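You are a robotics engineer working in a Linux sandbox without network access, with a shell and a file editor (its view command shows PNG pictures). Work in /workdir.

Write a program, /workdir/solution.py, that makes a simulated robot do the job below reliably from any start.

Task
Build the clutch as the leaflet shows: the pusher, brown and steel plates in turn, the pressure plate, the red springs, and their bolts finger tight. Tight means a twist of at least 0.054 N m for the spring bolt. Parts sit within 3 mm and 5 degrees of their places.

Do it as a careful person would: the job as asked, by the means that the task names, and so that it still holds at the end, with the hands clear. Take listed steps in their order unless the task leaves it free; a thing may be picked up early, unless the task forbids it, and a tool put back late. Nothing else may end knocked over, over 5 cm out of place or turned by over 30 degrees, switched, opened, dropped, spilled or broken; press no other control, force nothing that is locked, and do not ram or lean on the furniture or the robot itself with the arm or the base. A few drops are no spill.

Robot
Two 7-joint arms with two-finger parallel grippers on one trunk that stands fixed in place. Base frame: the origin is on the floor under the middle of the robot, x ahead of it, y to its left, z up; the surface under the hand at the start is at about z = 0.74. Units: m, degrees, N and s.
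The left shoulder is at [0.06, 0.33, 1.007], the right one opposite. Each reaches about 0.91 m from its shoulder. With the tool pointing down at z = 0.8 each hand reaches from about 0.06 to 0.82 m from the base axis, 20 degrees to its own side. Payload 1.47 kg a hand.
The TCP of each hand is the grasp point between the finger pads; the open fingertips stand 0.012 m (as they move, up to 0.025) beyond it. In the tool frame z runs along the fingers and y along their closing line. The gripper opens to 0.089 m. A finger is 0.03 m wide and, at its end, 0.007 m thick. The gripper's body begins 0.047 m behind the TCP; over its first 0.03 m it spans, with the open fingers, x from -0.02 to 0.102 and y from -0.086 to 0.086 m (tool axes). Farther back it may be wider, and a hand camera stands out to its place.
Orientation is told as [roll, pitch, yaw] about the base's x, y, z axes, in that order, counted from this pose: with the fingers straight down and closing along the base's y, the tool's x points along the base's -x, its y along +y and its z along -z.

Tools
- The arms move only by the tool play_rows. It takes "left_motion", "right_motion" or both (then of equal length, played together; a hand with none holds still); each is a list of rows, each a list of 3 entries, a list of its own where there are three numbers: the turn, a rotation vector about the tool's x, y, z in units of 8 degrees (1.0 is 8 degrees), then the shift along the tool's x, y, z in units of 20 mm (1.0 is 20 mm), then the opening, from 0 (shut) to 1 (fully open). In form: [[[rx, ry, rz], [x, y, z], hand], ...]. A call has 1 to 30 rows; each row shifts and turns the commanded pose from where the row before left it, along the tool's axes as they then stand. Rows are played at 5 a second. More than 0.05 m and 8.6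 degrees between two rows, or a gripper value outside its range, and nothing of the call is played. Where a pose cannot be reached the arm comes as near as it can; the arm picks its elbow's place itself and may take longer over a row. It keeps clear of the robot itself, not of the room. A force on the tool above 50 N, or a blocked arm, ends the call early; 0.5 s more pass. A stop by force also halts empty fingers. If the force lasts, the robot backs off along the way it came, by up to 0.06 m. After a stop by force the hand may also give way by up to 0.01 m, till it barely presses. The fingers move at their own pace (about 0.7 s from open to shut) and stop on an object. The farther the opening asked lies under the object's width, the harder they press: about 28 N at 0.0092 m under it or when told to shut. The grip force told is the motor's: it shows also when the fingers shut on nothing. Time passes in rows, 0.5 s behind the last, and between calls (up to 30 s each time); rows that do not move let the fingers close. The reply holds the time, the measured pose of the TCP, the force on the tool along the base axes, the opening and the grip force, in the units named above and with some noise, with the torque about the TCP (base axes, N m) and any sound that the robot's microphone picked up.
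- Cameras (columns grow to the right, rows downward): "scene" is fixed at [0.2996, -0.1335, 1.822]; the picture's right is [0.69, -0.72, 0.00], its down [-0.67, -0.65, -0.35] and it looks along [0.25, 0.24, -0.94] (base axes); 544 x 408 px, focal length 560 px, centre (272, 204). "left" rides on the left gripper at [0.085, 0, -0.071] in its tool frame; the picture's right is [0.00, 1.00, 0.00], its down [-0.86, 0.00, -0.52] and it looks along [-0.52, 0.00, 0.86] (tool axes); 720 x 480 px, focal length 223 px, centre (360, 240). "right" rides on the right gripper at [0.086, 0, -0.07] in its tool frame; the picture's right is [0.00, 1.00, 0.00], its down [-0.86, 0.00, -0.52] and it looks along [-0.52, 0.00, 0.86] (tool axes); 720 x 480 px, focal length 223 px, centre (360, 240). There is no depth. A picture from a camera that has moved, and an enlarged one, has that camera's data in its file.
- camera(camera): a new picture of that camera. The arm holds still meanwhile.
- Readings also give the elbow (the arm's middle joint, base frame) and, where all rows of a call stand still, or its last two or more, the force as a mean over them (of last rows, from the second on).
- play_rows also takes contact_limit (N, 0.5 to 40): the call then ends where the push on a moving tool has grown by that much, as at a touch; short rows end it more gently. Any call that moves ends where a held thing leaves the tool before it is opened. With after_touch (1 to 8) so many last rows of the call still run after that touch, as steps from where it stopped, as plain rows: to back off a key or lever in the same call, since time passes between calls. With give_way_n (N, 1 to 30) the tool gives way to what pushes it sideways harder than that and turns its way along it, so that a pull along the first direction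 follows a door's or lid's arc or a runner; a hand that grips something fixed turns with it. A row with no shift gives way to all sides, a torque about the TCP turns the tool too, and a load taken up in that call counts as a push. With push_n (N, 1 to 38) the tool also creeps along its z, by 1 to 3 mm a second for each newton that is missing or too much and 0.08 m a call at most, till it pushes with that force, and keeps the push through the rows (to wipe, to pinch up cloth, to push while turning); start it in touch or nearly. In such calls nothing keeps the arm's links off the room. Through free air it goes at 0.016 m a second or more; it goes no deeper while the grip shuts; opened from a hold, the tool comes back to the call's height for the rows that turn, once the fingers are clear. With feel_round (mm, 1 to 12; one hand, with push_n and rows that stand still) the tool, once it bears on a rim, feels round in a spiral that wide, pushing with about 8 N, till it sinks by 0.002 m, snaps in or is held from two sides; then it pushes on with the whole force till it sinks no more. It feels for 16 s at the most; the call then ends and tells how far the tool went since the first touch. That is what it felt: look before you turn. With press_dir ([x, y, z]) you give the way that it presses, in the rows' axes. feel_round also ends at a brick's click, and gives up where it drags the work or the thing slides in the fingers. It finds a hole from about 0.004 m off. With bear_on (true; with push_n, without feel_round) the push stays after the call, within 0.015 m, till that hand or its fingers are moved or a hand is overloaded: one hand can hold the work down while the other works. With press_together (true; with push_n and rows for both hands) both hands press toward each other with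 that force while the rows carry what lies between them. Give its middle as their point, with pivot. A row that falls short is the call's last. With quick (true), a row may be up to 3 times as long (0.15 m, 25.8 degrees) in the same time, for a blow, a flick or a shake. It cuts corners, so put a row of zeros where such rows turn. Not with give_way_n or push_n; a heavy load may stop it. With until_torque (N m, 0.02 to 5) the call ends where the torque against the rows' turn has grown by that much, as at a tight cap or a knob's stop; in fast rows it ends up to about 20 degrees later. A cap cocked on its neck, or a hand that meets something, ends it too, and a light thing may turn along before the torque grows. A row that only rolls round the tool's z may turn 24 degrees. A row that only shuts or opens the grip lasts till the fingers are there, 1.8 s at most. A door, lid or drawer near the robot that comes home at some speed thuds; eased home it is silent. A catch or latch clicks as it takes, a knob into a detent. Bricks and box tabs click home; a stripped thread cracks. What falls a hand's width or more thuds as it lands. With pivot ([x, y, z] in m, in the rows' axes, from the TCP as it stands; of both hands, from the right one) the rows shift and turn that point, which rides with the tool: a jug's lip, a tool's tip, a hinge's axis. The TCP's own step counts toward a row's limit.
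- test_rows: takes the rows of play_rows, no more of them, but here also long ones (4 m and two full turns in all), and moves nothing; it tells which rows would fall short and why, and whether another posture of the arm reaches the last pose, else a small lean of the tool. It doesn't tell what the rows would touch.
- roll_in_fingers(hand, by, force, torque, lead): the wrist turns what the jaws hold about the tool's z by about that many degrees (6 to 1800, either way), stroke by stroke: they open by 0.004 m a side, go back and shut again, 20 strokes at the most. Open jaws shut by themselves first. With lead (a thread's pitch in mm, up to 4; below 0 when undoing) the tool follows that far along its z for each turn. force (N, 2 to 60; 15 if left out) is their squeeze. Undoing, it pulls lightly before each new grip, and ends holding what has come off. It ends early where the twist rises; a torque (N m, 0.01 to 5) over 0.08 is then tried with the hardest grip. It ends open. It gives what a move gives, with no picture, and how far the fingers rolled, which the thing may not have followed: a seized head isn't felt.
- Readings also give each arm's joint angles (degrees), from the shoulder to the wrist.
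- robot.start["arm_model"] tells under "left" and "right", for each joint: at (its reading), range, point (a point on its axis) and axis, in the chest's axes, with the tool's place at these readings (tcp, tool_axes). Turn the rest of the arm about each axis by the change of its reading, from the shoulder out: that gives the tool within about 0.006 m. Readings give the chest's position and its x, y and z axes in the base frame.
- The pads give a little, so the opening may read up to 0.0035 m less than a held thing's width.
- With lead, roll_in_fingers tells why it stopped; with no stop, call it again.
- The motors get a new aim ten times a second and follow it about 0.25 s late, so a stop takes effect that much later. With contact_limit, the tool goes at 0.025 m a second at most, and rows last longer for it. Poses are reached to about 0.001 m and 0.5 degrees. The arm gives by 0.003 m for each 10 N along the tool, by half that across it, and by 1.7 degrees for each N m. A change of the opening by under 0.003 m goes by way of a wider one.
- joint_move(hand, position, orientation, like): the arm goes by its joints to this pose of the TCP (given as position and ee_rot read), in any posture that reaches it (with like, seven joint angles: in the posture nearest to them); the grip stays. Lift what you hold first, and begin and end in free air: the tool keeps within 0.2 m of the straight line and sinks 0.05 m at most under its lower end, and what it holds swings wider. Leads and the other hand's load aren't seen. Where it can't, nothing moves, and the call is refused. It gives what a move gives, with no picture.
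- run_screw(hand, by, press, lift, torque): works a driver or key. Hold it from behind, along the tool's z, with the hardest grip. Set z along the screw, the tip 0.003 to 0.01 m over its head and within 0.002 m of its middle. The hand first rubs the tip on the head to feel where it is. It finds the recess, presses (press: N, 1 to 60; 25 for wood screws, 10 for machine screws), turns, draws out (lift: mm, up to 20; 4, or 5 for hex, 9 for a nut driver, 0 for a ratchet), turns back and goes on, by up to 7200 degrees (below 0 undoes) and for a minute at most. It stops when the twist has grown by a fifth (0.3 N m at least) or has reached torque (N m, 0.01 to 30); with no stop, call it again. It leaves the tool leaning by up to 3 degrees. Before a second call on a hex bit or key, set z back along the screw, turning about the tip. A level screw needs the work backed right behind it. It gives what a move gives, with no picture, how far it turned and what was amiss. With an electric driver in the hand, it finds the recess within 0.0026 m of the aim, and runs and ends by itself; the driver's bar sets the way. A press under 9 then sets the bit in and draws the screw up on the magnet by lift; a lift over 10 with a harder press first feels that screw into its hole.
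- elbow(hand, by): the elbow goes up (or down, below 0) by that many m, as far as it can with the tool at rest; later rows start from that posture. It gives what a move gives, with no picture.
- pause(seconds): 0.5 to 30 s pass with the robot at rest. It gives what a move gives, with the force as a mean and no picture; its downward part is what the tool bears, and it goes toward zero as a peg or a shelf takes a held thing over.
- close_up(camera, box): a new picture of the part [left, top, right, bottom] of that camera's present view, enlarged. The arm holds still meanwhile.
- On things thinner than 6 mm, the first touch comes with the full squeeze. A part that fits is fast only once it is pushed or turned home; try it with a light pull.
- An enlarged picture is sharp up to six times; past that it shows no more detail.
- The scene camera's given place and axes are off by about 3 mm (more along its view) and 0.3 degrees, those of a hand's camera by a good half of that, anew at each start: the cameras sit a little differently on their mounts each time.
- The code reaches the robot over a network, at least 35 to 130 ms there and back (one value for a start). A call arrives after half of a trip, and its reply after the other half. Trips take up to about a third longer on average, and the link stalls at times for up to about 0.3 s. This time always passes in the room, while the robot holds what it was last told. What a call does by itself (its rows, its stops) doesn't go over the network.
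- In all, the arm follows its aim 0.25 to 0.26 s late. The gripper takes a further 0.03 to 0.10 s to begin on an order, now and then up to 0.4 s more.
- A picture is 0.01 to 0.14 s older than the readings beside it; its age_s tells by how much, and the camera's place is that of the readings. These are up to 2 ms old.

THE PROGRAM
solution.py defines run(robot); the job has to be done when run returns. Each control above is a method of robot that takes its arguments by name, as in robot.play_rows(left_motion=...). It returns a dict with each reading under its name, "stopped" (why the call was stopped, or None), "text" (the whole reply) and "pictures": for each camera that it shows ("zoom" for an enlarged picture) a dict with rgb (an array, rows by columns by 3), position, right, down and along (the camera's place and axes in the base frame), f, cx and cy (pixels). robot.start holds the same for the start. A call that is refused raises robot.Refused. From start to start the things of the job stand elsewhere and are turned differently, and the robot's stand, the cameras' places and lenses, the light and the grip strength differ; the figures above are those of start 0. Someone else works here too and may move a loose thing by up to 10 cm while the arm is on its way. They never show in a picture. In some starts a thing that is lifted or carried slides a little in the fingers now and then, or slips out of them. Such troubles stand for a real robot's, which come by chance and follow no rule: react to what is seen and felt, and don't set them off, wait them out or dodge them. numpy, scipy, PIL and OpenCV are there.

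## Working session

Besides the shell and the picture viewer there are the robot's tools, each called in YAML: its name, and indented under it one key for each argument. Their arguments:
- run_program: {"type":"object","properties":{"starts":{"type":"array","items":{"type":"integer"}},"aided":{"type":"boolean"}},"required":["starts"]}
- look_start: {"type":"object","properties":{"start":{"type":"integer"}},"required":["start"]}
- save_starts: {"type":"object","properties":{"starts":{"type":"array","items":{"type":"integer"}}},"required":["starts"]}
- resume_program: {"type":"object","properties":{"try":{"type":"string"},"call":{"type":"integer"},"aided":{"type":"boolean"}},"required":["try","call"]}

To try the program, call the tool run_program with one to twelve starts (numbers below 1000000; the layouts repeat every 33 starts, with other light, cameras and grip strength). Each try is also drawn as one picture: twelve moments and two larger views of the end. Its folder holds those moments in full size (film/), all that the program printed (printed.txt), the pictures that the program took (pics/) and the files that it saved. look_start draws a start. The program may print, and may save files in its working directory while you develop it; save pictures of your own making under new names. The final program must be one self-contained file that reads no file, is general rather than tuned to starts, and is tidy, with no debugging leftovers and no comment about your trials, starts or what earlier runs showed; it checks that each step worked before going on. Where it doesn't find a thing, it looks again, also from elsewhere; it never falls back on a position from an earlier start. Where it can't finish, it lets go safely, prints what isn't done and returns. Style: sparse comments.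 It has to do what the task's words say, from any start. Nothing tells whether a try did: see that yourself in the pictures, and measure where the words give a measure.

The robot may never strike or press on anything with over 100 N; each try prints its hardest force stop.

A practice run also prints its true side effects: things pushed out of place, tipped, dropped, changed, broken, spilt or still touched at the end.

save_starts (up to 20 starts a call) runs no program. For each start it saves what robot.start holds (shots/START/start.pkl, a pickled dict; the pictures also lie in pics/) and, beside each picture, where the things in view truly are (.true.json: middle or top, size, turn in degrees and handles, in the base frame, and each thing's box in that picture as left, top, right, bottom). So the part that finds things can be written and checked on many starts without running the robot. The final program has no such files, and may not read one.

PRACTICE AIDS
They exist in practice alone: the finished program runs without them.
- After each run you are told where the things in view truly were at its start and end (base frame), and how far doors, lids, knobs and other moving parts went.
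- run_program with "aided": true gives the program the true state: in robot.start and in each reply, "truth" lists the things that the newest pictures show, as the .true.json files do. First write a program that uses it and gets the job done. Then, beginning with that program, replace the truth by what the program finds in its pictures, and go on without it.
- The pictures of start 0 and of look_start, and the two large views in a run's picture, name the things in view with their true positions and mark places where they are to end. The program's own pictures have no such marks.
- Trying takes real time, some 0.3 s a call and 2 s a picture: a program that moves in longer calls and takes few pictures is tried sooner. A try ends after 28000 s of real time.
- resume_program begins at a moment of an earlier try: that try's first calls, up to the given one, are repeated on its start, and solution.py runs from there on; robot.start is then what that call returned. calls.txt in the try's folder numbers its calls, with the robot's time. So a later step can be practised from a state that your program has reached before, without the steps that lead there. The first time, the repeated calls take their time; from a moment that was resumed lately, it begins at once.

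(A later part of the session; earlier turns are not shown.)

```bash
cd /workdir && ls && wc -l src/*.py && cat src/a_base.py src/b_shapes.py
```

```text
__pycache__
a1.py
a2.py
a3.py
a4.py
a5.py
build.sh
cal015.pkl
dev.py
dv.py
e.py
ed1.py
exp.py
exp1.py
exp10.py
exp11.py
exp2.py
exp3.py
exp4.py
exp5.py
exp6.py
exp7.py
exp8.py
exp9.py
fit0.py
lib.py
lib0.py
m1.py
m2.py
m3.py
m4.py
m5.py
m6.py
mounts.pkl
p1.py
p2.py
p3.py
pics
runs
s1.py
s2.py
s3.py
s4.py
shots
small.pkl
solution.py
src
src_v1
start0
state5_470.pkl
t.py
t1.py
t10.py
t2.py
t3.py
t4.py
t5.py
t6.py
t7.py
t8.py
t9.py
tr.sh
truth.py
v
x1.pkl
xh.py
xt.py
  120 src/a_base.py
  146 src/b_shapes.py
  318 src/c_vision.py
  211 src/d_arms.py
  141 src/e_survey.py
  133 src/f_grasps.py
  344 src/g_job.py
  234 src/h_job.py
 1647 total
"""Builds the clutch: pusher, brown and steel plates in turn, pressure plate, springs, bolts."""
from dataclasses import dataclass, replace
from functools import partial
from itertools import combinations, product

import cv2
import numpy as np
from scipy.spatial.transform import Rotation

MM = 1e-3
X, Y, Z = np.eye(3)
TABLE = 0.74
TOOL_DOWN = np.diag([-1.0, 1.0, -1.0])
FULLY_OPEN = 0.089
TIP, OPEN_TIP = 25.2 * MM, 12.3 * MM


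class Trouble(Exception):
    """A step did not work out."""


# ---------------------------------------------------------------- geometry

def unit(v):
    return v / (np.linalg.norm(v, axis=-1, keepdims=True) + 1e-12)


def wrap(angle, period=360.0):
    return (angle + period / 2) % period - period / 2


def bearing(v):
    return np.degrees(np.arctan2(v[1], v[0]))


def heading(angle):
    a = np.radians(angle)
    return np.stack([np.cos(a), np.sin(a), 0 * a], -1)


def between(a, b):
    return np.degrees(np.arccos(np.clip(unit(a) @ unit(b), -1, 1)))


def spin(rotvec):
    return cv2.Rodrigues(np.asarray(rotvec, float))[0]


def turn(axis, angle):
    return spin(unit(axis) * np.radians(angle))


def rotvec_of(R):
    return Rotation.from_matrix(R).as_rotvec()


def swing(a, b):
    """The shortest rotation that takes direction a to direction b."""
    axis = np.cross(a, b)
    if np.linalg.norm(axis) < 1e-9:
        axis = np.cross(a, X if abs(a[0]) < 0.9 else Y)
    return turn(axis, between(a, b))


def axes_from(y, z):
    z = unit(z)
    y = unit(y - z * (y @ z))
    return np.stack([np.cross(y, z), y, z], 1)


@dataclass(eq=False)
class Pose:
    p: np.ndarray
    R: np.ndarray

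    def __matmul__(self, other):
        return Pose(self.p + self.R @ other.p, self.R @ other.R)

    def inverse(self):
        return Pose(-self.R.T @ self.p, self.R.T)

    def at(self, points):
        return self.p + np.asarray(points) @ self.R.T

    def local(self, points):
        return (np.asarray(points) - self.p) @ self.R

    def shifted(self, by):
        return Pose(self.p + by, self.R)

    def backed(self, by):
        return self.shifted(-by * self.axis)

    def flipped(self, about):
        return Pose(self.at(2 * about), self.R @ turn(X, 180))

    def rolled(self, angle):
        return Pose(self.p, self.R @ turn(Z, angle))

    @property
    def axis(self):
        return self.R[:, 2]

    @property
    def yaw(self):
        return bearing(self.R[:, 0])

    @property
    def tilt(self):
        return between(self.axis, Z)


def flat(x, y, z, yaw=0.0):
    return Pose(np.array([x, y, z], float), turn(Z, yaw))


def pointing_down(yaw):
    return turn(Z, yaw) @ TOOL_DOWN



# ---------------------------------------------------------------- shapes
# An edge point is [place, tangent, side from which it shows]; drawings are in mm.

def circle(radius, z, count=32, centre=(0, 0), wall=0, face=0):
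    out = heading((np.arange(count) + 0.5) * 360 / count)
    return np.stack([radius * out + [*centre, z], np.cross(Z, out), wall * out + face * Z], 1)


def line(a, b, count=3, side=(0, 0, 0)):
    a, b = np.array(a, float), np.array(b, float)
    return np.array([[a + (b - a) * (i + 0.5) / count, unit(b - a), side] for i in range(count)])


def rectangle(x0, x1, y0, y1, z):
    corners = [(x0, y0, z), (x1, y0, z), (x1, y1, z), (x0, y1, z)]
    return np.concatenate([line(a, b, int(np.linalg.norm(np.subtract(a, b)) / 6) + 1)
                           for a, b in zip(corners, corners[1:] + corners[:1])])


def around(count, *edges, first=0):
    one = np.concatenate(edges)
    return np.concatenate([one @ turn(Z, first + i * 360 / count).T for i in range(count)])


def sector(edges, start, end):
    return edges[(bearing(edges[:, 0].T) - start) % 360 < end - start]


class Shape:
    """Sharp edges, round sides (r, z0, z1) and the cylinders (x, y, r, z0, z1) that hide them.

    A plate's outline repeats after `period` degrees. Each of the `grips` is an end (1 is the top), the width there,
    and from where to where the pads may bear, counted from that end; the first one of an end is its best.
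    """

    def __init__(self, name, edges, rounds=(), solids=(), period=None, grips=()):
        self.edges = np.concatenate(edges) * np.array([MM, 1, 1])[:, None]
        self.rounds = np.array(rounds, float).reshape(-1, 3) * MM
        self.solids = np.array([(0, 0, *r) for r in rounds] + list(solids), float).reshape(-1, 5) * MM
        self.name, self.period, self.grips = name, period, grips
        self.length = self.edges[:, 0, 2].max()
        self.middle = Z * (self.edges[:, 0, 2].min() + self.length) / 2
        self.radius = np.linalg.norm(self.edges[:, 0] - self.middle, axis=1).max()

    def outline(self, eye):
        """Edge points and tangents that show from a place given in the shape's frame."""
        facing = np.einsum("ij,ij->i", self.edges[:, 2], eye - self.edges[:, 0]) >= 0
        points, tangents = [self.edges[facing, 0]], [self.edges[facing, 1]]
        off = np.hypot(eye[0], eye[1])
        for r, z0, z1 in self.rounds[self.rounds[:, 0] < off]:
            sides = r * heading(bearing(eye) + np.array([-1, 1]) * np.degrees(np.arccos(r / off)))
            count = int((z1 - z0) * off / np.linalg.norm(eye) / (1.4 * MM))
            heights = z0 + (z1 - z0) * (np.arange(count) + 0.5) / max(count, 1)
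            points.append((sides[:, None] + heights[:, None] * Z).reshape(-1, 3))
            tangents.append(np.tile(Z, (2 * count, 1)))
        points, tangents = np.concatenate(points), np.concatenate(tangents)
        shown = ~self.hides(points, eye)
        return points[shown], tangents[shown]

    def hides(self, points, eye, skin=0.15 * MM):
        x, y, r, z0, z1 = self.solids.T[:, :, None]
        px, py, pz = points[:, 0] - x, points[:, 1] - y, points[:, 2]
        dx, dy, dz = (eye - points).T + 1e-9
        a, b = dx * dx + dy * dy, px * dx + py * dy
        root = np.sqrt(np.maximum(b * b - a * (px * px + py * py - (r - skin) ** 2), 0))
        low, high = (z0 + skin - pz) / dz, (z1 - skin - pz) / dz
        enter = np.maximum((-b - root) / a, np.minimum(low, high)).clip(0)
        return (enter < np.minimum((-b + root) / a, np.maximum(low, high))).any(0)


FIRST_PLATE, PUSHER_SEAT, SPRING_SEAT, BOLT_SEAT = 43.5, 45.5, 70, 82
SHAFT_TOP, HUB_TOP, WALL_TOP, POST_TOP = 57, 66, 70, 96
POSTS = [tuple(25.46 * heading(45 + 90 * k)[:2]) for k in range(4)]
POST_SOLIDS = [(*p, 5, 42, POST_TOP - 0.6) for p in POSTS]


def post_tops(bolted=()):
    return Shape("posts", [circle(9.5, POST_TOP + 1.6, 32, p) if k in bolted else circle(3, POST_TOP - 0.6, 20, p)
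                           for k, p in enumerate(POSTS)], solids=POST_SOLIDS)


HUB = Shape("hub", [circle(3, POST_TOP - 0.6, 20, p) for p in POSTS]
            + [circle(35.85, HUB_TOP, 48), circle(40, HUB_TOP, 48), circle(7.5, SHAFT_TOP, 16)], solids=POST_SOLIDS)
BORE = Shape("bore", [circle(3.7, SHAFT_TOP - 1, 20)])
WALL_EDGES = around(8, sector(circle(61, WALL_TOP - 1, 80), 9, 36))
WALL = Shape("wall", [WALL_EDGES])
BASKET = Shape("basket", [rectangle(-82, 82, -72, 72, 11), WALL_EDGES], solids=[(0, 0, 68, 11, 36), (0, 0, 60, 36, 68)])

BROWN = Shape("brown plate",
              [circle(44.5, 3, 64),
               around(8, sector(circle(54.5, 3, 80), 9, 36), line((60.1, -5, 3), (60.1, 5, 3)),
                      line((55, 6.35, 3), (59.5, 6.35, 3), 2), line((55, -6.35, 3), (59.5, -6.35, 3), 2))],
              period=45)
STEEL = Shape("steel plate",
              [circle(54.4, 1.5, 72),
               around(12, sector(circle(44.6, 1.5, 96), 8, 22), line((42.1, -3.5, 1.5), (42.1, 3.5, 1.5)),
                      line((42.4, 4.5, 1.5), (44.2, 4.5, 1.5), 1), line((42.4, -4.5, 1.5), (44.2, -4.5, 1.5), 1))],
              period=30)
COVER = Shape("pressure plate",
              [circle(54.5, 3.3, 48), circle(47.5, 10, 40), circle(10.6, 22.5, 16)] + [circle(5.8, 10, 14, p) for p in POSTS],
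              solids=[(0, 0, 47.5, 3, 10), (0, 0, 10.6, 10, 22.5)], period=90, grips=[(1, 22, 1, 8.5)])

BOLT = Shape("bolt", [circle(2.5, 0.2, 12), circle(9.5, 14, 36), circle(9.5, 15.6, 36), circle(5.2, 23.2, 20)],
             [(2.9, 0.5, 14), (9.5, 14, 15.6), (5.3, 15.6, 23.2)],
             grips=[(1, 11.2, 0, 6.7), (-1, 5.8, 0, 11.5), (1, 19, 7.5, 13)])
PUSHER = Shape("pusher", [circle(3.1, 0.2, 14), circle(8.5, 12, 36), circle(8.5, 20, 36), circle(7.5, 21, 32)],
               [(3.5, 0.6, 12), (8.5, 12, 20)], grips=[(1, 17, 0.5, 6.2), (-1, 7, 0, 10), (1, 17, 1, 11)])
SPRING = Shape("spring", [circle(8.5, 0, 36), circle(8.5, 26, 36), circle(5.75, 0, 24, face=-1), circle(5.75, 26, 24, face=1)],
               [(8.5, 0, 26)], grips=[(1, 17, 0, 11.5), (-1, 17, 0, 11.5)])

# Blocks are (x0, x1, y0, y1, top) and pegs (x, y, radius, top).
TRAY_BLOCKS = [(-138, 138, -138, 138, 8)] + [(-133, 133, y - 4, y + 4, 20) for y in (-100, -40, 40, 100)]
RACK_BLOCKS = [(-50, 50, -83, 83, 8), (18, 50, -83, 83, 25), (-50, -30, -14, 14, 25)]
RACK_PEGS = [(-10, y, 4.5, 16) for y in (-63, -21, 21, 63)]
LEAFLET_BLOCKS = [(x, 250, -212, 212, 1.8 * (x + 5)) for x in range(0, 150, 5)]
BASE_BLOCKS = [(-82, 82, -72, 72, 12)]
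BASKET_PEGS = ([(0, 0, 68, 36), (0, 0, 8.5, HUB_TOP + 1)] + [(*p, 5, POST_TOP) for p in POSTS]
               + [(*r * heading(a)[:2], 2.2, top) for r, top in ((38, HUB_TOP), (58.8, WALL_TOP)) for a in range(0, 360, 3)])
COVER_PEGS = [(0, 0, 52, 12), (0, 0, 11, 23)]
RING_PEGS = [(*51 * heading(a)[:2], 10, 3) for a in range(0, 360, 10)]
TRAY = Shape("tray", [rectangle(*block) for block in TRAY_BLOCKS])
RACK = Shape("rack", [rectangle(*block) for block in RACK_BLOCKS] + [circle(r, z, 8, (x, y)) for x, y, r, z in RACK_PEGS]
             + [circle(3.1, 25, 8, (34, y)) for y in (-62, -21, 21, 62)] + [circle(4, 25, 8, (-40, 0))])

HAND_BOXES = np.array([[[-20, -58, -60], [20, 58, -43]], [[-35, -52, -100], [35, 52, -47]], [[-52, -30, -110], [0, 30, -60]],
                       [[65, -18, -105], [112, 18, -60]], [[-48, -48, -260], [48, 48, -100]]]) * MM


def finger_boxes(opening):
    """Lower and upper corners, in the tool frame, of the boxes that make up both fingers."""
    boxes = np.array([[[-15, 0, -40], [15, 7, 0]], [[-8, 0, -40], [8, 13.3, -8]], [[-15, 0, -60], [15, 19, -40]]]) * MM
    tip = (np.sqrt(55 ** 2 - (opening / MM / 2 - 9) ** 2) - 29.7) * MM
    boxes = boxes + [0, opening / 2, tip]
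    return np.concatenate([boxes, np.sort(boxes * [1, -1, 1], 1)])


def hand_points(*openings):
    """Points over the surface of the hand, with its fingers at each of these openings."""
    clouds = []
    for boxes, spacing in [(finger_boxes(opening), 4 * MM) for opening in openings] + [(HAND_BOXES, 16 * MM)]:
        for low, high in boxes:
            ticks = [np.linspace(a, b, int((b - a) / spacing) + 2) for a, b in zip(low, high)]
            points = np.stack(np.meshgrid(*ticks), -1).reshape(-1, 3)
            clouds.append(points[((points == low) | (points == high)).any(1)])
    return np.concatenate(clouds)
```

```bash
cd /workdir && cat src/c_vision.py
```

```text
# ---------------------------------------------------------------- pictures

def eye_of(picture):
    u, _, vt = np.linalg.svd(np.stack([picture[k] for k in ("right", "down", "along")], 1))
    return Pose(np.array(picture["position"], float), u @ vt)


def sample(image, pixels, border=cv2.BORDER_REPLICATE):
    return cv2.remap(image, pixels.astype(np.float32), None, cv2.INTER_LINEAR, borderMode=border)


def disc(radius):
    return cv2.getStructuringElement(cv2.MORPH_ELLIPSE, (2 * int(radius) + 1,) * 2)


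def chroma(image):
    logs = np.log(image + 8)
    return logs[..., ::2] - logs[..., 1:2]


def commonest_hue(images):
    hues = np.concatenate([chroma(image[::5, ::5]).reshape(-1, 2) for image in images])
    counts, reds, blues = np.histogram2d(*hues.T, bins=200, range=[[-1, 1]] * 2)
    i, j = np.unravel_index(cv2.GaussianBlur(counts, (0, 0), 1.5).argmax(), counts.shape)
    return np.array([reds[i], blues[j]], np.float32) + 0.005


def tint(image, table_hue, colour):
    """How surely each pixel has a colour, from 0 to 1, judged against the table's own."""
    red, blue = np.moveaxis(chroma(image) - table_hue, -1, 0)
    cold = blue - red
    margin = {"red": red - 0.55, "brown": np.minimum(red - 0.15, 0.6 - red), "cold": cold - 0.17,
              "metal": np.minimum(cold - 0.17, 0.8 - cv2.dilate(cold, disc(4)))}[colour]
    return np.clip(margin / 0.1 + 0.5, 0, 1)


class View:
    """A picture from the first of the hands (pose, opening) whose fingers may stand in it."""

    def __init__(self, picture, camera, hands, table_hue):
        self.image = cv2.GaussianBlur(np.asarray(picture["rgb"], np.float32), (0, 0), 1.0)
        self.f, self.centre = picture["f"], np.array([picture["cx"], picture["cy"]]) - 0.5
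        self.hands, self.table_hue = hands, table_hue
        self.tool = hands[0][0]
        self.eye = self.tool @ camera

    def project(self, points):
        q = self.eye.local(points)
        return self.centre + self.f * q[..., :2] / np.maximum(q[..., 2:], 1e-3)

    def covers(self, points, margin=3):
        uv = self.project(points)
        return ((uv > margin) & (uv < np.array(self.image.shape[1::-1]) - margin - 1)).all(-1)

    def outline(self, shape, pose):
        points, tangents = shape.outline(pose.local(self.eye.p))
        points, tangents = pose.at(points), tangents @ pose.R.T
        shown = self.covers(points)
        for tool, opening in self.hands:
            start = tool.local(points)
            boxes = finger_boxes(opening) + np.array([-1, 1])[:, None] * 0.8 * MM
            t = (boxes[:, :, None] - start) / (tool.local(self.eye.p) - start + 1e-9)
            shown &= ~(t.min(1).max(-1).clip(0) < t.max(1).min(-1).clip(None, 1)).any(0)
        return points[shown], tangents[shown]

    def patch(self, plane, half, step):
        """The picture as it falls on a plane's x and y, and where it is valid."""
        ticks = np.arange(-round(half / step), round(half / step) + 1) * step
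        points = plane.at(np.stack([*np.meshgrid(ticks, ticks), np.zeros((len(ticks),) * 2)], -1))
        shrink = step * self.f / np.linalg.norm(plane.p - self.eye.p)
        image = cv2.GaussianBlur(self.image, (0, 0), 0.4 * shrink) if shrink > 2 else self.image
        return sample(image, self.project(points)), self.covers(points)

    def share(self, colour, points):
        """The share of these points that shows a colour."""
        return float(tint(sample(self.image, self.project(points)[None]), self.table_hue, colour).mean())

    def cast(self, points, plane):
        """Where points appear on a plane, in its x and y."""
        eye, q = plane.local(self.eye.p), plane.local(points)
        return (eye + (q - eye) * eye[2] / (eye[2] - q[..., 2:]))[..., :2]

    def find_edges(self, points, tangents, reach):
        """For each point the pixel of the best edge across it, the normal, and its strength from 0 to 1."""
        uv = self.project(points)
        along = unit(self.project(points + 1e-4 * tangents) - uv)
        normal = along[:, ::-1] * [-1, 1]
        reach = max(1.5, reach * self.f / self.eye.local(points.mean(0))[2])
        steps = np.arange(-np.ceil(reach) - 1, np.ceil(reach) + 1.1, 0.5)
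        path = uv[:, None] + normal[:, None] * steps[:, None]
        rows = [sample(self.image, path + k * along[:, None]) for k in (-1.5, 0, 1.5)]
        profile = sum(rows) / 3
        across = np.linalg.norm(profile[:, 2:] - profile[:, :-2], axis=2)
        lengthwise = np.linalg.norm(rows[2] - rows[0], axis=2)[:, 1:-1] / 3
        steps = steps[1:-1]
        peak = np.zeros_like(across, bool)
        peak[:, 1:-1] = (across[:, 1:-1] >= across[:, :-2]) & (across[:, 1:-1] >= across[:, 2:])
        merit = peak * np.sqrt(np.maximum(across - lengthwise, 0))
        best = (merit * np.exp(-0.7 * (steps / reach) ** 2)).argmax(1).clip(1, len(steps) - 2)
        index = np.arange(len(points))
        a, b, c = (across[index, best + k] for k in (-1, 0, 1))
        shift = steps[best] + 0.25 * np.clip((a - c) / (a - 2 * b + c - 1e-9), -1, 1)
        return uv + normal * shift[:, None], normal, np.clip(merit[index, best] ** 2 / 7, 0, 1)


def nudged(pose, step, about):
    R = spin(step[3:])
    return Pose(about + step[:3] + R @ (pose.p - about), R @ pose.R)


def fit(views, shape, pose, reaches=(2, 1, 0.6, 0.4), spread=(5, 5, 5, 20, 20, 20), camera=None):
    """Pulls a shape onto the edges in the views.

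    reaches are mm; spread tells how far the pose may be off, in mm and degrees along its own axes.
    Given the camera's seat on the tool, that is fitted too and returned beside the pose.
    """
    units = np.array([MM] * 3 + [np.radians(1)] * 3)
    frame = np.kron(np.eye(2), pose.R.T) / (np.array(spread) * units)[:, None]
    prior = np.zeros((12, 12))
    prior[:6, :6] = frame.T @ frame
    prior[6:, 6:] = np.diag((np.array([2, 2, 3.5, 0.25, 0.25, 0.25]) * units) ** -2.0)
    size = 6 if camera is None else 12
    moved = np.zeros(12)
    for reach in np.repeat(reaches, 2) * MM:
        about = pose.at(shape.middle)
        rows, misses, weights = [], [], []
        for view in views:
            points, tangents = view.outline(shape, pose)
            if len(points) < 5:
                continue
            found, normal, strength = view.find_edges(points, tangents, reach)
            q = view.eye.local(points)
            depth = q[:, 2:]
            push = np.hstack([normal, -(normal * q[:, :2]).sum(1, keepdims=True) / depth])
            world = push @ view.eye.R.T
            rows.append(np.hstack([world, np.cross(points - about, world), -push, -np.cross(q, push)]))
            misses.append(((found - view.project(points)) * normal).sum(1) * depth[:, 0] / view.f)
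            weights.append(strength)
        if not rows:
            break
        rows, misses, weights = np.vstack(rows)[:, :size], np.concatenate(misses), np.concatenate(weights)
        step = np.zeros(size)
        for scale in np.array([0.7, 0.5, 0.35, 0.35]) * reach:
            w = weights / (1 + ((misses - rows @ step) / scale) ** 2) / (0.5 * MM) ** 2
            step = np.linalg.solve((rows.T * w) @ rows + prior[:size, :size],
                                   rows.T @ (w * misses) - (prior @ moved)[:size])
        moved[:size] += step
        pose = nudged(pose, step[:6], about)
        if camera is not None:
            camera = camera @ Pose(step[6:9], spin(step[9:]))
            for view in views:
                view.eye = view.tool @ camera
    return pose if camera is None else (pose, camera)


def support(views, shape, pose, within=0.35 * MM):
    """The share of a shape's edge points that lie on edges in the views."""
    votes = []
    for view in views:
        points, tangents = view.outline(shape, pose)
        if len(points) >= 5:
            found, _, strength = view.find_edges(points, tangents, within)
            pixels = max(0.8, within * view.f / view.eye.local(pose.p)[2])
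            votes.append(strength * np.exp(-(np.linalg.norm(found - view.project(points), axis=1) / pixels) ** 2))
    return float(np.concatenate(votes).mean()) if votes else 0.0


def edge_field(image):
    """Edge directions as doubled angles, weak and strong edges counting nearly alike."""
    image = np.atleast_3d(image).astype(np.float32)
    gx, gy = (np.atleast_3d(cv2.Sobel(image, cv2.CV_32F, *d)) / 8 for d in ((1, 0), (0, 1)))
    field = np.dstack([(gx * gx - gy * gy).sum(2), 2 * (gx * gy).sum(2)])
    power = np.linalg.norm(field, axis=2, keepdims=True) + 1e-6
    return cv2.GaussianBlur(field / power / (1 + 9 / np.sqrt(power)), (0, 0), 0.8)


def correlate(field, spots, along, step):
    """How well edge points with these tangents meet the field, summed, for each shift."""
    cells = np.round(spots / step).astype(int)
    half = np.abs(cells).max()
    kernel = np.zeros((2 * half + 1, 2 * half + 1, 2), np.float32)
    np.add.at(kernel, (cells[:, 1] + half, cells[:, 0] + half),
              np.stack([along[:, 1] ** 2 - along[:, 0] ** 2, -2 * along[:, 0] * along[:, 1]], 1))
    return cv2.matchTemplate(cv2.copyMakeBorder(field, *[half] * 4, cv2.BORDER_CONSTANT), kernel, cv2.TM_CCORR)


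def match(field, view, shape, pose, plane, step):
    """How well a shape's outline meets the field for each shift along the plane."""
    points, tangents = shape.outline(pose.local(view.eye.p))
    points = pose.at(points)
    spots = view.cast(points, plane)
    along = unit(view.cast(points + 1e-4 * tangents @ pose.R.T, plane) - spots)
    return correlate(field, spots, along, step) / len(points)


def directions(count):
    k = np.arange(count) + 0.5
    z = 1 - 2 * k / count
    return heading(k * 137.508) * np.sqrt(1 - z * z)[:, None] + z[:, None] * Z


def scan(views, shape, turns, centre, span, step):
    """For each turn, the score and pose of the best place for a shape's middle within span (mm) of centre."""
    counts = np.round(np.array(span) * MM / (1.6 * step))
    places = centre + 1.6 * step * np.stack(np.meshgrid(*[np.arange(-n, n + 1) for n in counts]), -1).reshape(-1, 3)
    looks = []
    for view in views:
        plane = Pose(centre, swing(Z, unit(view.eye.p - centre)))
        spots = view.cast(places, plane)
        image, valid = view.patch(plane, np.abs(spots).max() + 1.1 * shape.radius + 2 * step, step)
        if shape is SPRING:
            image = 150 * cv2.morphologyEx(tint(image, view.table_hue, "red"), cv2.MORPH_CLOSE, disc(3))
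        cells = np.round(spots / step).astype(int) + len(image) // 2
        looks.append((view, plane, edge_field(image) * valid[..., None], cells[:, 1] * len(image) + cells[:, 0]))
    for R in turns:
        pose = Pose(centre - R @ shape.middle, R)
        scores = sum(match(field, view, shape, pose, plane, step).ravel()[cells] for view, plane, field, cells in looks)
        yield scores.max(), pose.shifted(places[scores.argmax()] - centre)


def distinct(scored, count):
    """The best few poses that are not alike."""
    best = []
    for _, pose in sorted(scored, key=lambda option: -option[0]):
        if len(best) < count and all(between(pose.axis, other.axis) > 22 or np.linalg.norm(pose.p - other.p) > 0.025
                                     for other in best):
            best.append(pose)
    return best


def search(views, shape, turns, centre, span, step=0.7 * MM):
    return distinct(scan(views, shape, turns, centre, span, step), 1)[0]


def part_turns(shape):
    return [swing(Z, axis) for axis in directions(260) if shape is not SPRING or axis[2] > 0]


def refine(views, shape, pose, tilt=20):
    """A shape with the fitted pose and support that a rough pose leads to."""
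    if shape.period:
        turns = [pose.rolled(yaw).R for yaw in range(0, shape.period, 3)]
        pose = search(views, shape, turns, pose.at(shape.middle), (2, 2, 4), 1.0 * MM)
        pose = fit(views, shape, pose, (2.5, 1.5, 1, 0.5), (3, 3, 5, 4, 4, 3))
    else:
        pose = fit(views, shape, pose, (2, 1.2, 0.8, 0.5, 0.3), (5, 5, 5, tilt, tilt, 1))
    return support(views, shape, pose), shape, pose


def best_of(found):
    return max(found, key=lambda option: option[0], default=(0, None, None))


def recognise_part(views, shapes, centre):
    """The small part that best explains the views: its support, shape and pose."""
    found, span = [], (10, 10, 14)
    for shape in shapes:
        guesses = distinct(scan(views, shape, part_turns(shape), centre, span, 0.7 * MM), 3)
        found += [refine(views, shape, pose) for pose in guesses]
        for R in (np.eye(3), turn(X, 180)):
            agreement, _, pose = refine(views, shape, search(views, shape, [R], centre, span), tilt=0.01)
            found.append((agreement + 0.04, shape, pose))
    return best_of(found)


def recognise_plate(views, shape, centre, normal):
    """A plate's support, shape and pose."""
    leans = [swing(Z, axis) for axis in directions(1000) if axis @ normal > 0.88]
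    return best_of([refine(views, shape, search(views, shape, turns, centre, (10, 10, 16), 1.2 * MM))
                    for turns in ([swing(Z, normal)], leans)])


def recognise_fallen(views, shape, basket, stack):
    """The support, shape and pose of a part that lies on the basket or leans on it."""
    def astray(pose):
        if shape.period:
            return np.linalg.norm(basket.local(pose.p) / MM - (stack - 7) * Z) > 11
        return np.linalg.norm(basket.local(pose.at(shape.middle))[:2] / MM - POSTS, axis=1).min() > 8

    scored = []
    if shape.period:
        for radius, levels in ((0, (75, 97)), (30, (75, 97)), (60, (50, 75)), (90, (25, 50))):
            for out in heading(np.linspace(0, 360, radius // 5 + 1, endpoint=False)):
                turns = [swing(Z, axis) for axis in directions(900)
                         if axis[2] > 0.9 - radius / 150 and abs(np.cross(axis, out)[2]) < 0.4 and axis @ out > -0.4]
                for level in levels:
                    scored += scan(views, shape, turns, basket.p + (radius * out + level * Z) * MM, (17, 17, 13), 1.8 * MM)
    else:
        for x, y in product(range(-45, 46, 30), repeat=2):
            scored += scan(views, shape, part_turns(shape), basket.at(np.array([x, y, stack + 13]) * MM), (16, 16, 14), 0.8 * MM)
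    found = [refine(views, shape, pose) for pose in distinct([option for option in scored if astray(option[1])], 10)]
    return best_of([option for option in found if astray(option[2])])


def follow_plate(views, shape, tool, expected):
    """The support and pose of a held plate, which may have turned, slid or drooped."""
    fitted = partial(fit, views, shape, reaches=(3, 2, 1.2, 0.7, 0.4), spread=(3, 3, 3, 4, 4, 4))
    backing = partial(support, views, shape)
    pose = fitted(expected)
    if backing(pose) < 0.5:
        slips = [(0, (0, 0, yaw)) for yaw in (-7, 7)]
        slips += [(slid, (droop, pitch, 0)) for slid, droop, pitch in product((0, 6), range(-24, 25, 8), (-8, 0, 8))]
        pads = tool.at((TIP - 6 * MM) * Z)
        other = max((fitted(nudged(expected, np.r_[-slid * MM * Z, tool.R @ np.radians(by)], pads)) for slid, by in slips),
                    key=backing)
        pose = other if backing(other) > backing(pose) + 0.05 else pose
    pose = max((pose.rolled(yaw) for yaw in np.arange(0, shape.period, 1.5)), key=partial(backing, within=0.7 * MM))
    pose = fitted(pose, reaches=(1.2, 0.7, 0.4))
    return backing(pose), pose


def follow_part(views, shape, tool, expected):
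    """The support and pose of a held small part, which may have slid or pivoted between the pads."""
    turns = [turn(tool.R[:, 1], pitch) @ expected.R for pitch in range(-30, 31, 5)]
    guesses = [(0, expected), (0.05, search(views, shape, turns, expected.at(shape.middle), (8, 8, 8)))]
    poses = [(doubt, fit(views, shape, guess, (2, 1.2, 0.7, 0.4), (3, 0.7, 3, 0.2, 5, 0.01))) for doubt, guess in guesses]
    return max(((support(views, shape, pose) - doubt, pose) for doubt, pose in poses), key=lambda option: option[0])
```

```bash
cd /workdir && cat src/d_arms.py src/e_survey.py
```

```text
# ---------------------------------------------------------------- arms

TRAVEL_HEIGHT = TABLE + 0.18
FINGER_GAP = 3.5 * MM


@dataclass(eq=False)
class Load:
    """What a hand holds: its pose in the tool's frame, its width there, and by which end."""
    shape: Shape
    pose: Pose
    width: float
    end: int

    @property
    def body(self):
        return self.pose.at(np.r_[self.shape.edges[:, 0], [0 * Z]])


class Arm:
    """One arm with its gripper and camera; `latest` holds the readings that both arms share."""

    def __init__(self, robot, name, latest):
        self.robot, self.name, self.latest = robot, name, latest
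        self.side = 1 if name == "left" else -1
        self.shoulder = np.array(latest["chest position"]) + [0.06, 0.33 * self.side, 0]
        self.rest = Pose(self.shoulder + [0.3, 0.07 * self.side, 0.07], pointing_down(170 * self.side))
        self.opening = FULLY_OPEN
        self.lens = robot.start["pictures"][name]
        self.camera = self.pose.inverse() @ eye_of(self.lens)
        self.other = self.load = self.table_hue = None

    @property
    def pose(self):
        R = Rotation.from_euler("xyz", self.latest[f"{self.name}_ee_rot"], degrees=True).as_matrix()
        return Pose(np.array(self.latest[f"{self.name}_position"]), R @ TOOL_DOWN)

    @property
    def width(self):
        return self.latest[f"{self.name}_grip_width"]

    def call(self, tool, **arguments):
        try:
            reply = getattr(self.robot, tool)(**arguments)
        except self.robot.Refused as refusal:
            raise Trouble(f"{tool} was refused: {refusal}") from refusal
        self.latest.update(reply)
        return reply

    def outward(self, point):
        return bearing(point - self.shoulder)

    def facing(self, point, lean=0):
        """The tool's turn with the camera outward and the fingers leaning that way."""
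        return pointing_down(self.outward(point) + 180) @ turn(Y, lean)

    def stretch(self, pose):
        """The distance from shoulder to wrist that a pose asks for."""
        d = pose.local(self.shoulder) + 0.247 * Z
        return np.hypot(np.hypot(d[0], d[1]) - 0.076, d[2])

    def posture(self, pose):
        """The tool's swing out of the vertical, and its yaw counted from the camera facing outward."""
        S = swing(-Z, pose.axis)
        return rotvec_of(S), wrap(bearing((S.T @ pose.R @ TOOL_DOWN)[:, 0]) - self.outward(pose.p) - 180)

    def effort(self, pose):
        """How awkward a pose is for the arm; infinite if it is out of range."""
        stretch, (lean, yaw) = self.stretch(pose), self.posture(pose)
        backward = max(0, -pose.axis @ heading(self.outward(pose.p)))
        if not 0.24 < stretch < 0.63 or abs(yaw) > 135 or backward > 0.6:
            return np.inf
        return (yaw / 100) ** 2 + 0.8 * lean @ lean + 4 * backward ** 2 + (max(0, stretch - 0.55) / 0.08) ** 2

    def route(self, targets, step, turn_step, ease=False):
        """Poses from here through the targets, never rolling the wrist through its stop."""
        poses = [self.pose]
        for end in targets:
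            start = poses[-1]
            (s0, y0), (s1, y1) = self.posture(start), self.posture(end)
            y0, y1 = y0 + self.outward(start.p) + 180, y1 + self.outward(end.p) + 180
            turned = np.hypot(np.degrees(np.linalg.norm(s1 - s0)), y1 - y0)
            count = int(max(np.linalg.norm(end.p - start.p) / step, turned / turn_step)) + 1
            shares = np.arange(1, count + 1) / count
            if ease and end is targets[-1]:
                shares = np.r_[shares[:-1], 1 - np.array([0.4, 0.1, 0, 0]) / count]
            poses += [Pose(start.p + (end.p - start.p) * t, spin(s0 + (s1 - s0) * t) @ pointing_down(y0 + (y1 - y0) * t))
                      for t in shares]
        return [a.inverse() @ b for a, b in zip(poses, poses[1:])]

    def rows(self, steps):
        return {f"{self.name}_motion": [[(np.degrees(rotvec_of(s.R)) / 8).tolist(), (s.p / 0.02).tolist(),
                                         float(self.opening / FULLY_OPEN)] for s in steps]}

    def play(self, steps, **options):
        """Plays steps in the tool's frame; False if a contact limit ended them."""
        for first in range(0, len(steps), 30):
            stopped = self.call("play_rows", **self.rows(steps[first:first + 30]), **options)["stopped"]
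            if self.load and self.width < self.load.width - max(2.5 * MM, 0.4 * self.load.width):
                lost, self.load = self.load, None
                raise Trouble(f"the {lost.shape.name} left the {self.name} hand")
            if stopped and not options:
                raise Trouble(stopped)
            if stopped:
                return False
        return True

    def is_at(self, pose):
        error = self.pose.inverse() @ pose
        return np.linalg.norm(error.p) < 5 * MM and np.linalg.norm(rotvec_of(error.R)) < np.radians(3)

    def move(self, *targets):
        self.play(self.route(targets, 0.022 if self.load else 0.035, 7.5, ease=True))

    def jump(self, pose):
        """Goes to a pose by the joints, into the arm's natural posture."""
        angles = Rotation.from_matrix(pose.R @ TOOL_DOWN).as_euler("xyz", degrees=True)
        like = [-self.side * self.outward(pose.p), -30, 0, 125, 0, 85, self.side * self.posture(pose)[1]]
        self.call("joint_move", hand=self.name, position=pose.p.tolist(), orientation=angles.tolist(), like=like)

    def way_up(self, pose):
        """From a pose straight up, then to travel height, clear of the leaflet and well within reach."""
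        height = TRAVEL_HEIGHT + (max(0, -(self.load.body @ pose.R[2]).min() - 0.045) if self.load else 0)
        if pose.p[2] >= height:
            return [pose]
        top = pose.shifted(Z * (height - pose.p[2]))
        back = max(0, self.stretch(top) - 0.6, top.p[0] - 0.72)
        return [pose.shifted(Z * min(0.04, top.p[2] - pose.p[2])), top.shifted(-back * heading(self.outward(pose.p)))]

    def way_to(self, target):
        return self.way_up(self.pose) + self.way_up(target)[::-1] + [target.shifted(0)]

    def would_reach(self, target):
        reply = self.robot.test_rows(**self.rows(self.route(self.way_to(target), 0.15, 30)[:30]))
        return not any("fall short" in key for key in reply)

    def travel(self, target):
        self.move(*self.way_to(target))
        if not self.is_at(target):
            self.move(*self.way_up(self.pose))
            self.jump(self.rest)
            self.move(*self.way_to(target))
        if not self.is_at(target):
            raise Trouble(f"the {self.name} hand cannot get where it should")

    def park(self):
        if not self.is_at(self.rest):
            if self.pose.p[2] < TRAVEL_HEIGHT + 0.08 or self.pose.tilt < 170:
                self.move(*self.way_up(self.pose), self.rest)
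            self.jump(self.rest)

    def settle(self, target, within=0.4 * MM, tries=8):
        """Creeps up on a nearby pose against the joints' friction."""
        if not self.is_at(target):
            self.move(target)
        if not self.is_at(target):
            raise Trouble(f"the {self.name} hand cannot get where it should")
        for attempt in range(tries):
            error = self.pose.inverse() @ target
            twist = rotvec_of(error.R)
            twisted = np.degrees(np.linalg.norm(twist)) > 0.6
            if np.linalg.norm(error.p * [1, 1, 0.6]) < within * (1 + attempt / tries) and not twisted:
                return
            gain = 0.45 if np.linalg.norm(error.p) < 1.5 * MM else 0.85
            self.play([Pose(gain * error.p, spin(0.7 * twist * twisted))])

    def slide(self, end, way, stride=5 * MM, limit=4):
        """Goes along a line in short strokes, steering back onto it after each; returns how far it fell short."""
        for _ in range(int(np.linalg.norm(end.p - self.pose.p) / stride) + 4):
            here = self.pose
            left = (end.p - here.p) @ way
            step = way * min(left, stride) + 0.6 * (end.p - here.p - left * way)
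            if left < 0.6 * MM or not self.play([Pose(here.R.T @ step, np.eye(3))], contact_limit=limit):
                break
        return (end.p - self.pose.p) @ way

    def withdraw(self, way, distance):
        if self.slide(self.pose.shifted(way * distance), way, 12 * MM, 15) > 3 * MM:
            raise Trouble(f"the {self.name} hand is caught")

    def grip(self, opening):
        self.opening = opening
        self.play([flat(0, 0, 0)] * 2)

    def take(self, shape, pose, width, end):
        """Shuts the fingers on a part that is at this pose."""
        self.grip(0)
        if abs(self.width - width + 0.8 * MM) > 2 * MM if end else self.width < 4 * MM:
            self.grip(width + 2 * FINGER_GAP)
            self.withdraw(-self.pose.axis, 0.015)
            raise Trouble(f"the fingers did not shut on the {shape.name}")
        self.load = load_of(shape, self.pose.inverse() @ pose, width if end else self.width, end)

    def release(self, gap):
        width, self.load = self.load.width, None
        self.grip(width + gap)

    def picture(self, box):
        picture = self.call("close_up", camera=self.name, box=[float(v) for v in box])["pictures"]["zoom"]
        return View(picture, self.camera, [(arm.pose, arm.width) for arm in (self, self.other)], self.table_hue)

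    def look(self, point, radius):
        """An enlarged picture of what lies within radius of a point."""
        q = (self.pose @ self.camera).local(point)
        size = np.array(self.lens["rgb"].shape[1::-1])
        middle = self.lens["f"] * q[:2] / q[2] + [self.lens["cx"], self.lens["cy"]]
        half = np.clip(self.lens["f"] * radius * (q @ q) / q[2] ** 3, size[1] / 12, size[1] / 2) * size / size[1]
        middle = np.clip(middle, half, size - half)
        return self.picture(np.r_[middle - half, middle + half])


# ---------------------------------------------------------------- survey of the table
# A stencil gives the distance in mm from a thing's outline, below zero inside it.

def ring_stencil(x, y):
    return np.abs(np.hypot(x, y) - 49.5) - 5


def disc_stencil(radius):
    return lambda x, y: np.hypot(x, y) - radius


def block_stencil(x0, x1, y0, y1, *_):
    return lambda x, y: np.maximum(np.maximum(x0 - x, x - x1), np.maximum(y0 - y, y - y1))


def leaflet_stencil(x, y):
    return np.where(x < 20, block_stencil(0, 99, -210, 210)(x, y), 99)


@dataclass(eq=False)
class Loose:
    """A part on the table: the shapes it may have, about where its middle is, and its pose once known."""
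    shapes: list
    place: np.ndarray
    pose: Pose = None


class Survey:
    """Where things are, from their colour and outline in views from high above."""
    STEP = 2 * MM
    XS, YS = np.arange(0.27, 0.97, STEP), np.arange(-0.5, 0.64, STEP)

    def __init__(self, views):
        self.views = views
        self.weights = [np.ones(view.image.shape[:2], np.float32) for view in views]
        self.leaflets = [pose for _, pose in self.by_colour("cold", leaflet_stencil, 220, [0], range(-30, 31, 3), 0.6)]
        for pose in self.leaflets:
            self.blank(pose, [(x, y, z) for x, z in ((-4, 0), (150, 270), (250, 0)) for y in (-225, 225)])
        self.basket = self.find_basket()
        self.trays = self.by_edges(TRAY, range(0, 180, 2), 2)
        self.loose = []
        for shape, colour, stencil in ((COVER, "metal", disc_stencil(54.5)), (BROWN, "brown", ring_stencil),
                                       (STEEL, "metal", ring_stencil)):
            for _, pose in self.by_colour(colour, stencil, 56, [3, 13, 23], least=0.7 if shape is COVER else 0.3):
                self.loose.append(Loose([shape], pose.p))
                self.blank(pose, np.r_[circle(63, -3)[:, 0], circle(63, 3)[:, 0]])
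        self.racks = self.by_edges(RACK, range(0, 360, 4), 1)
        heights = np.full((len(self.YS), len(self.XS)), 15.0)
        for poses, block, height in ((self.trays, TRAY_BLOCKS[0], 22), (self.racks, RACK_BLOCKS[0], 27),
                                     ([self.basket], BASE_BLOCKS[0], 23)):
            for pose in poses:
                heights[block_stencil(*block)(*(pose.local(self.grid(0)) / MM).T[:2]).T < 0] = height
        self.faint = []
        for shapes, colour in (([SPRING], "red"), ([BOLT, PUSHER], "metal")):
            for score, pose in self.by_colour(colour, disc_stencil(8), 20, [heights], least=0.12, rim=(9, 16), strict=1.6):
                if abs(pose.p[1] - self.basket.p[1]) < 0.41:
                    (self.loose if score > 0.3 else self.faint).append(Loose(shapes, pose.p))
        self.loose.sort(key=lambda part: np.linalg.norm(part.place - self.basket.p))
        self.views = self.weights = None

    def grid(self, height):
        return np.stack(np.broadcast_arrays(self.XS, self.YS[:, None], TABLE + height * MM), -1)

    def mosaic(self, layers, height, after=np.atleast_3d):
        """The mean of one layer per view as they fall on a level."""
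        total = count = 0
        points = self.grid(height)
        for view, layer, weight in zip(self.views, layers, self.weights):
            pixels = view.project(points)
            share = sample(weight, pixels, cv2.BORDER_CONSTANT)[..., None]
            total, count = total + share * after(sample(layer, pixels)), count + share
        return total / np.maximum(count, 0.5)

    def peaks(self, trials, least, apart):
        """Scores and poses at the peaks of trials (scores, height, yaw), at least `apart` mm from each other."""
        best, heights, yaws = np.zeros((3, len(self.YS), len(self.XS)), np.float32)
        for scores, height, yaw in trials:
            better = scores > best
            for kept, new in ((best, scores), (heights, height), (yaws, yaw)):
                np.copyto(kept, new, where=better)
        found = []
        while best.max() > least:
            i, j = np.unravel_index(best.argmax(), best.shape)
            found.append((best[i, j], flat(self.XS[j], self.YS[i], TABLE + heights[i, j] * MM, yaws[i, j])))
            cv2.circle(best, (int(j), int(i)), int(apart * MM / self.STEP), 0, -1)
        return found

    def by_colour(self, colour, stencil, size, heights, yaws=(0,), least=0.4, rim=(1, 10), strict=1.0):
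        """Scores and poses at which a stencil of that radius holds the colour and its rim does not, best first."""
        masks = [tint(view.image, view.table_hue, colour) for view in self.views]
        ticks = np.arange(-((size + rim[1]) // 2), (size + rim[1]) // 2 + 1) * 2.0
        grid = np.stack(np.broadcast_arrays(ticks, ticks[:, None], 0), -1)

        def trials():
            for height in heights:
                mosaic = self.mosaic(masks, height)
                for yaw in yaws:
                    distance = stencil(*np.moveaxis(grid @ turn(Z, yaw), -1, 0)[:2])
                    inside, outside = distance < 0, (distance > rim[0]) & (distance < rim[1])
                    kernel = np.float32(inside / inside.sum() - strict * outside / outside.sum())
                    yield cv2.filter2D(mosaic, -1, kernel, borderType=cv2.BORDER_CONSTANT), height, yaw
        return self.peaks(trials(), least, size)

    def by_edges(self, shape, yaws, count):
        """Poses of things on the table whose flat tops meet the edges in the views."""
        points, tangents = shape.edges[:, 0], shape.edges[:, 1]
        levels = [(cv2.pyrDown(self.mosaic([view.image for view in self.views], z / MM, edge_field)), points[:, 2] == z)
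                  for z in np.unique(points[:, 2])]

        def trials():
            for yaw in yaws:
                R = turn(Z, yaw).T[:, :2]
                scores = sum(correlate(field, points[on] @ R, tangents[on] @ R, 2 * self.STEP) for field, on in levels)
                yield cv2.pyrUp(scores / len(points))[:len(self.YS), :len(self.XS)], 0, yaw
        return [self.refined(shape, pose) for _, pose in self.peaks(trials(), 0.1, shape.radius / MM)[:count]]

    def refined(self, shape, pose):
        views = [view for view in self.views if view.covers(pose.p, -50)]
        return fit(views, shape, pose, (4, 3, 2, 1.3), (5, 5, 0.01, 0.01, 0.01, 3))

    def find_basket(self):
        found = []
        for _, rough in self.by_colour("cold", block_stencil(*BASE_BLOCKS[0]), 112, [12], range(0, 180, 5), 0.3)[:3]:
            views = [view for view in self.views if view.covers(rough.p, -50)]
            turns = [turn(Z, rough.yaw + off) for off in range(-8, 9, 2)]
            pose = search(views, BASKET, turns, np.r_[rough.p[:2], TABLE] + BASKET.middle, (24, 24, 0), 1.4 * MM)
            pose = self.refined(BASKET, pose)
            found.append((support(views, WALL, pose, 1.2 * MM), BASKET, pose))
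        agreement, _, pose = best_of(found)
        if agreement < 0.3:
            raise Trouble("the basket is not in sight")
        self.blank(pose, np.r_[circle(72, 10), circle(72, 38), circle(64, 73), circle(38, 108)][:, 0])
        return pose

    def blank(self, pose, points):
        """Leaves what lies within the hull of a thing's points (mm) out of later searches."""
        for view, weight in zip(self.views, self.weights):
            corners = view.project(pose.at(np.array(points) * MM)).clip(-1e4, 1e4)
            cv2.fillConvexPoly(weight, cv2.convexHull(corners.astype(np.int32)), 0)
```

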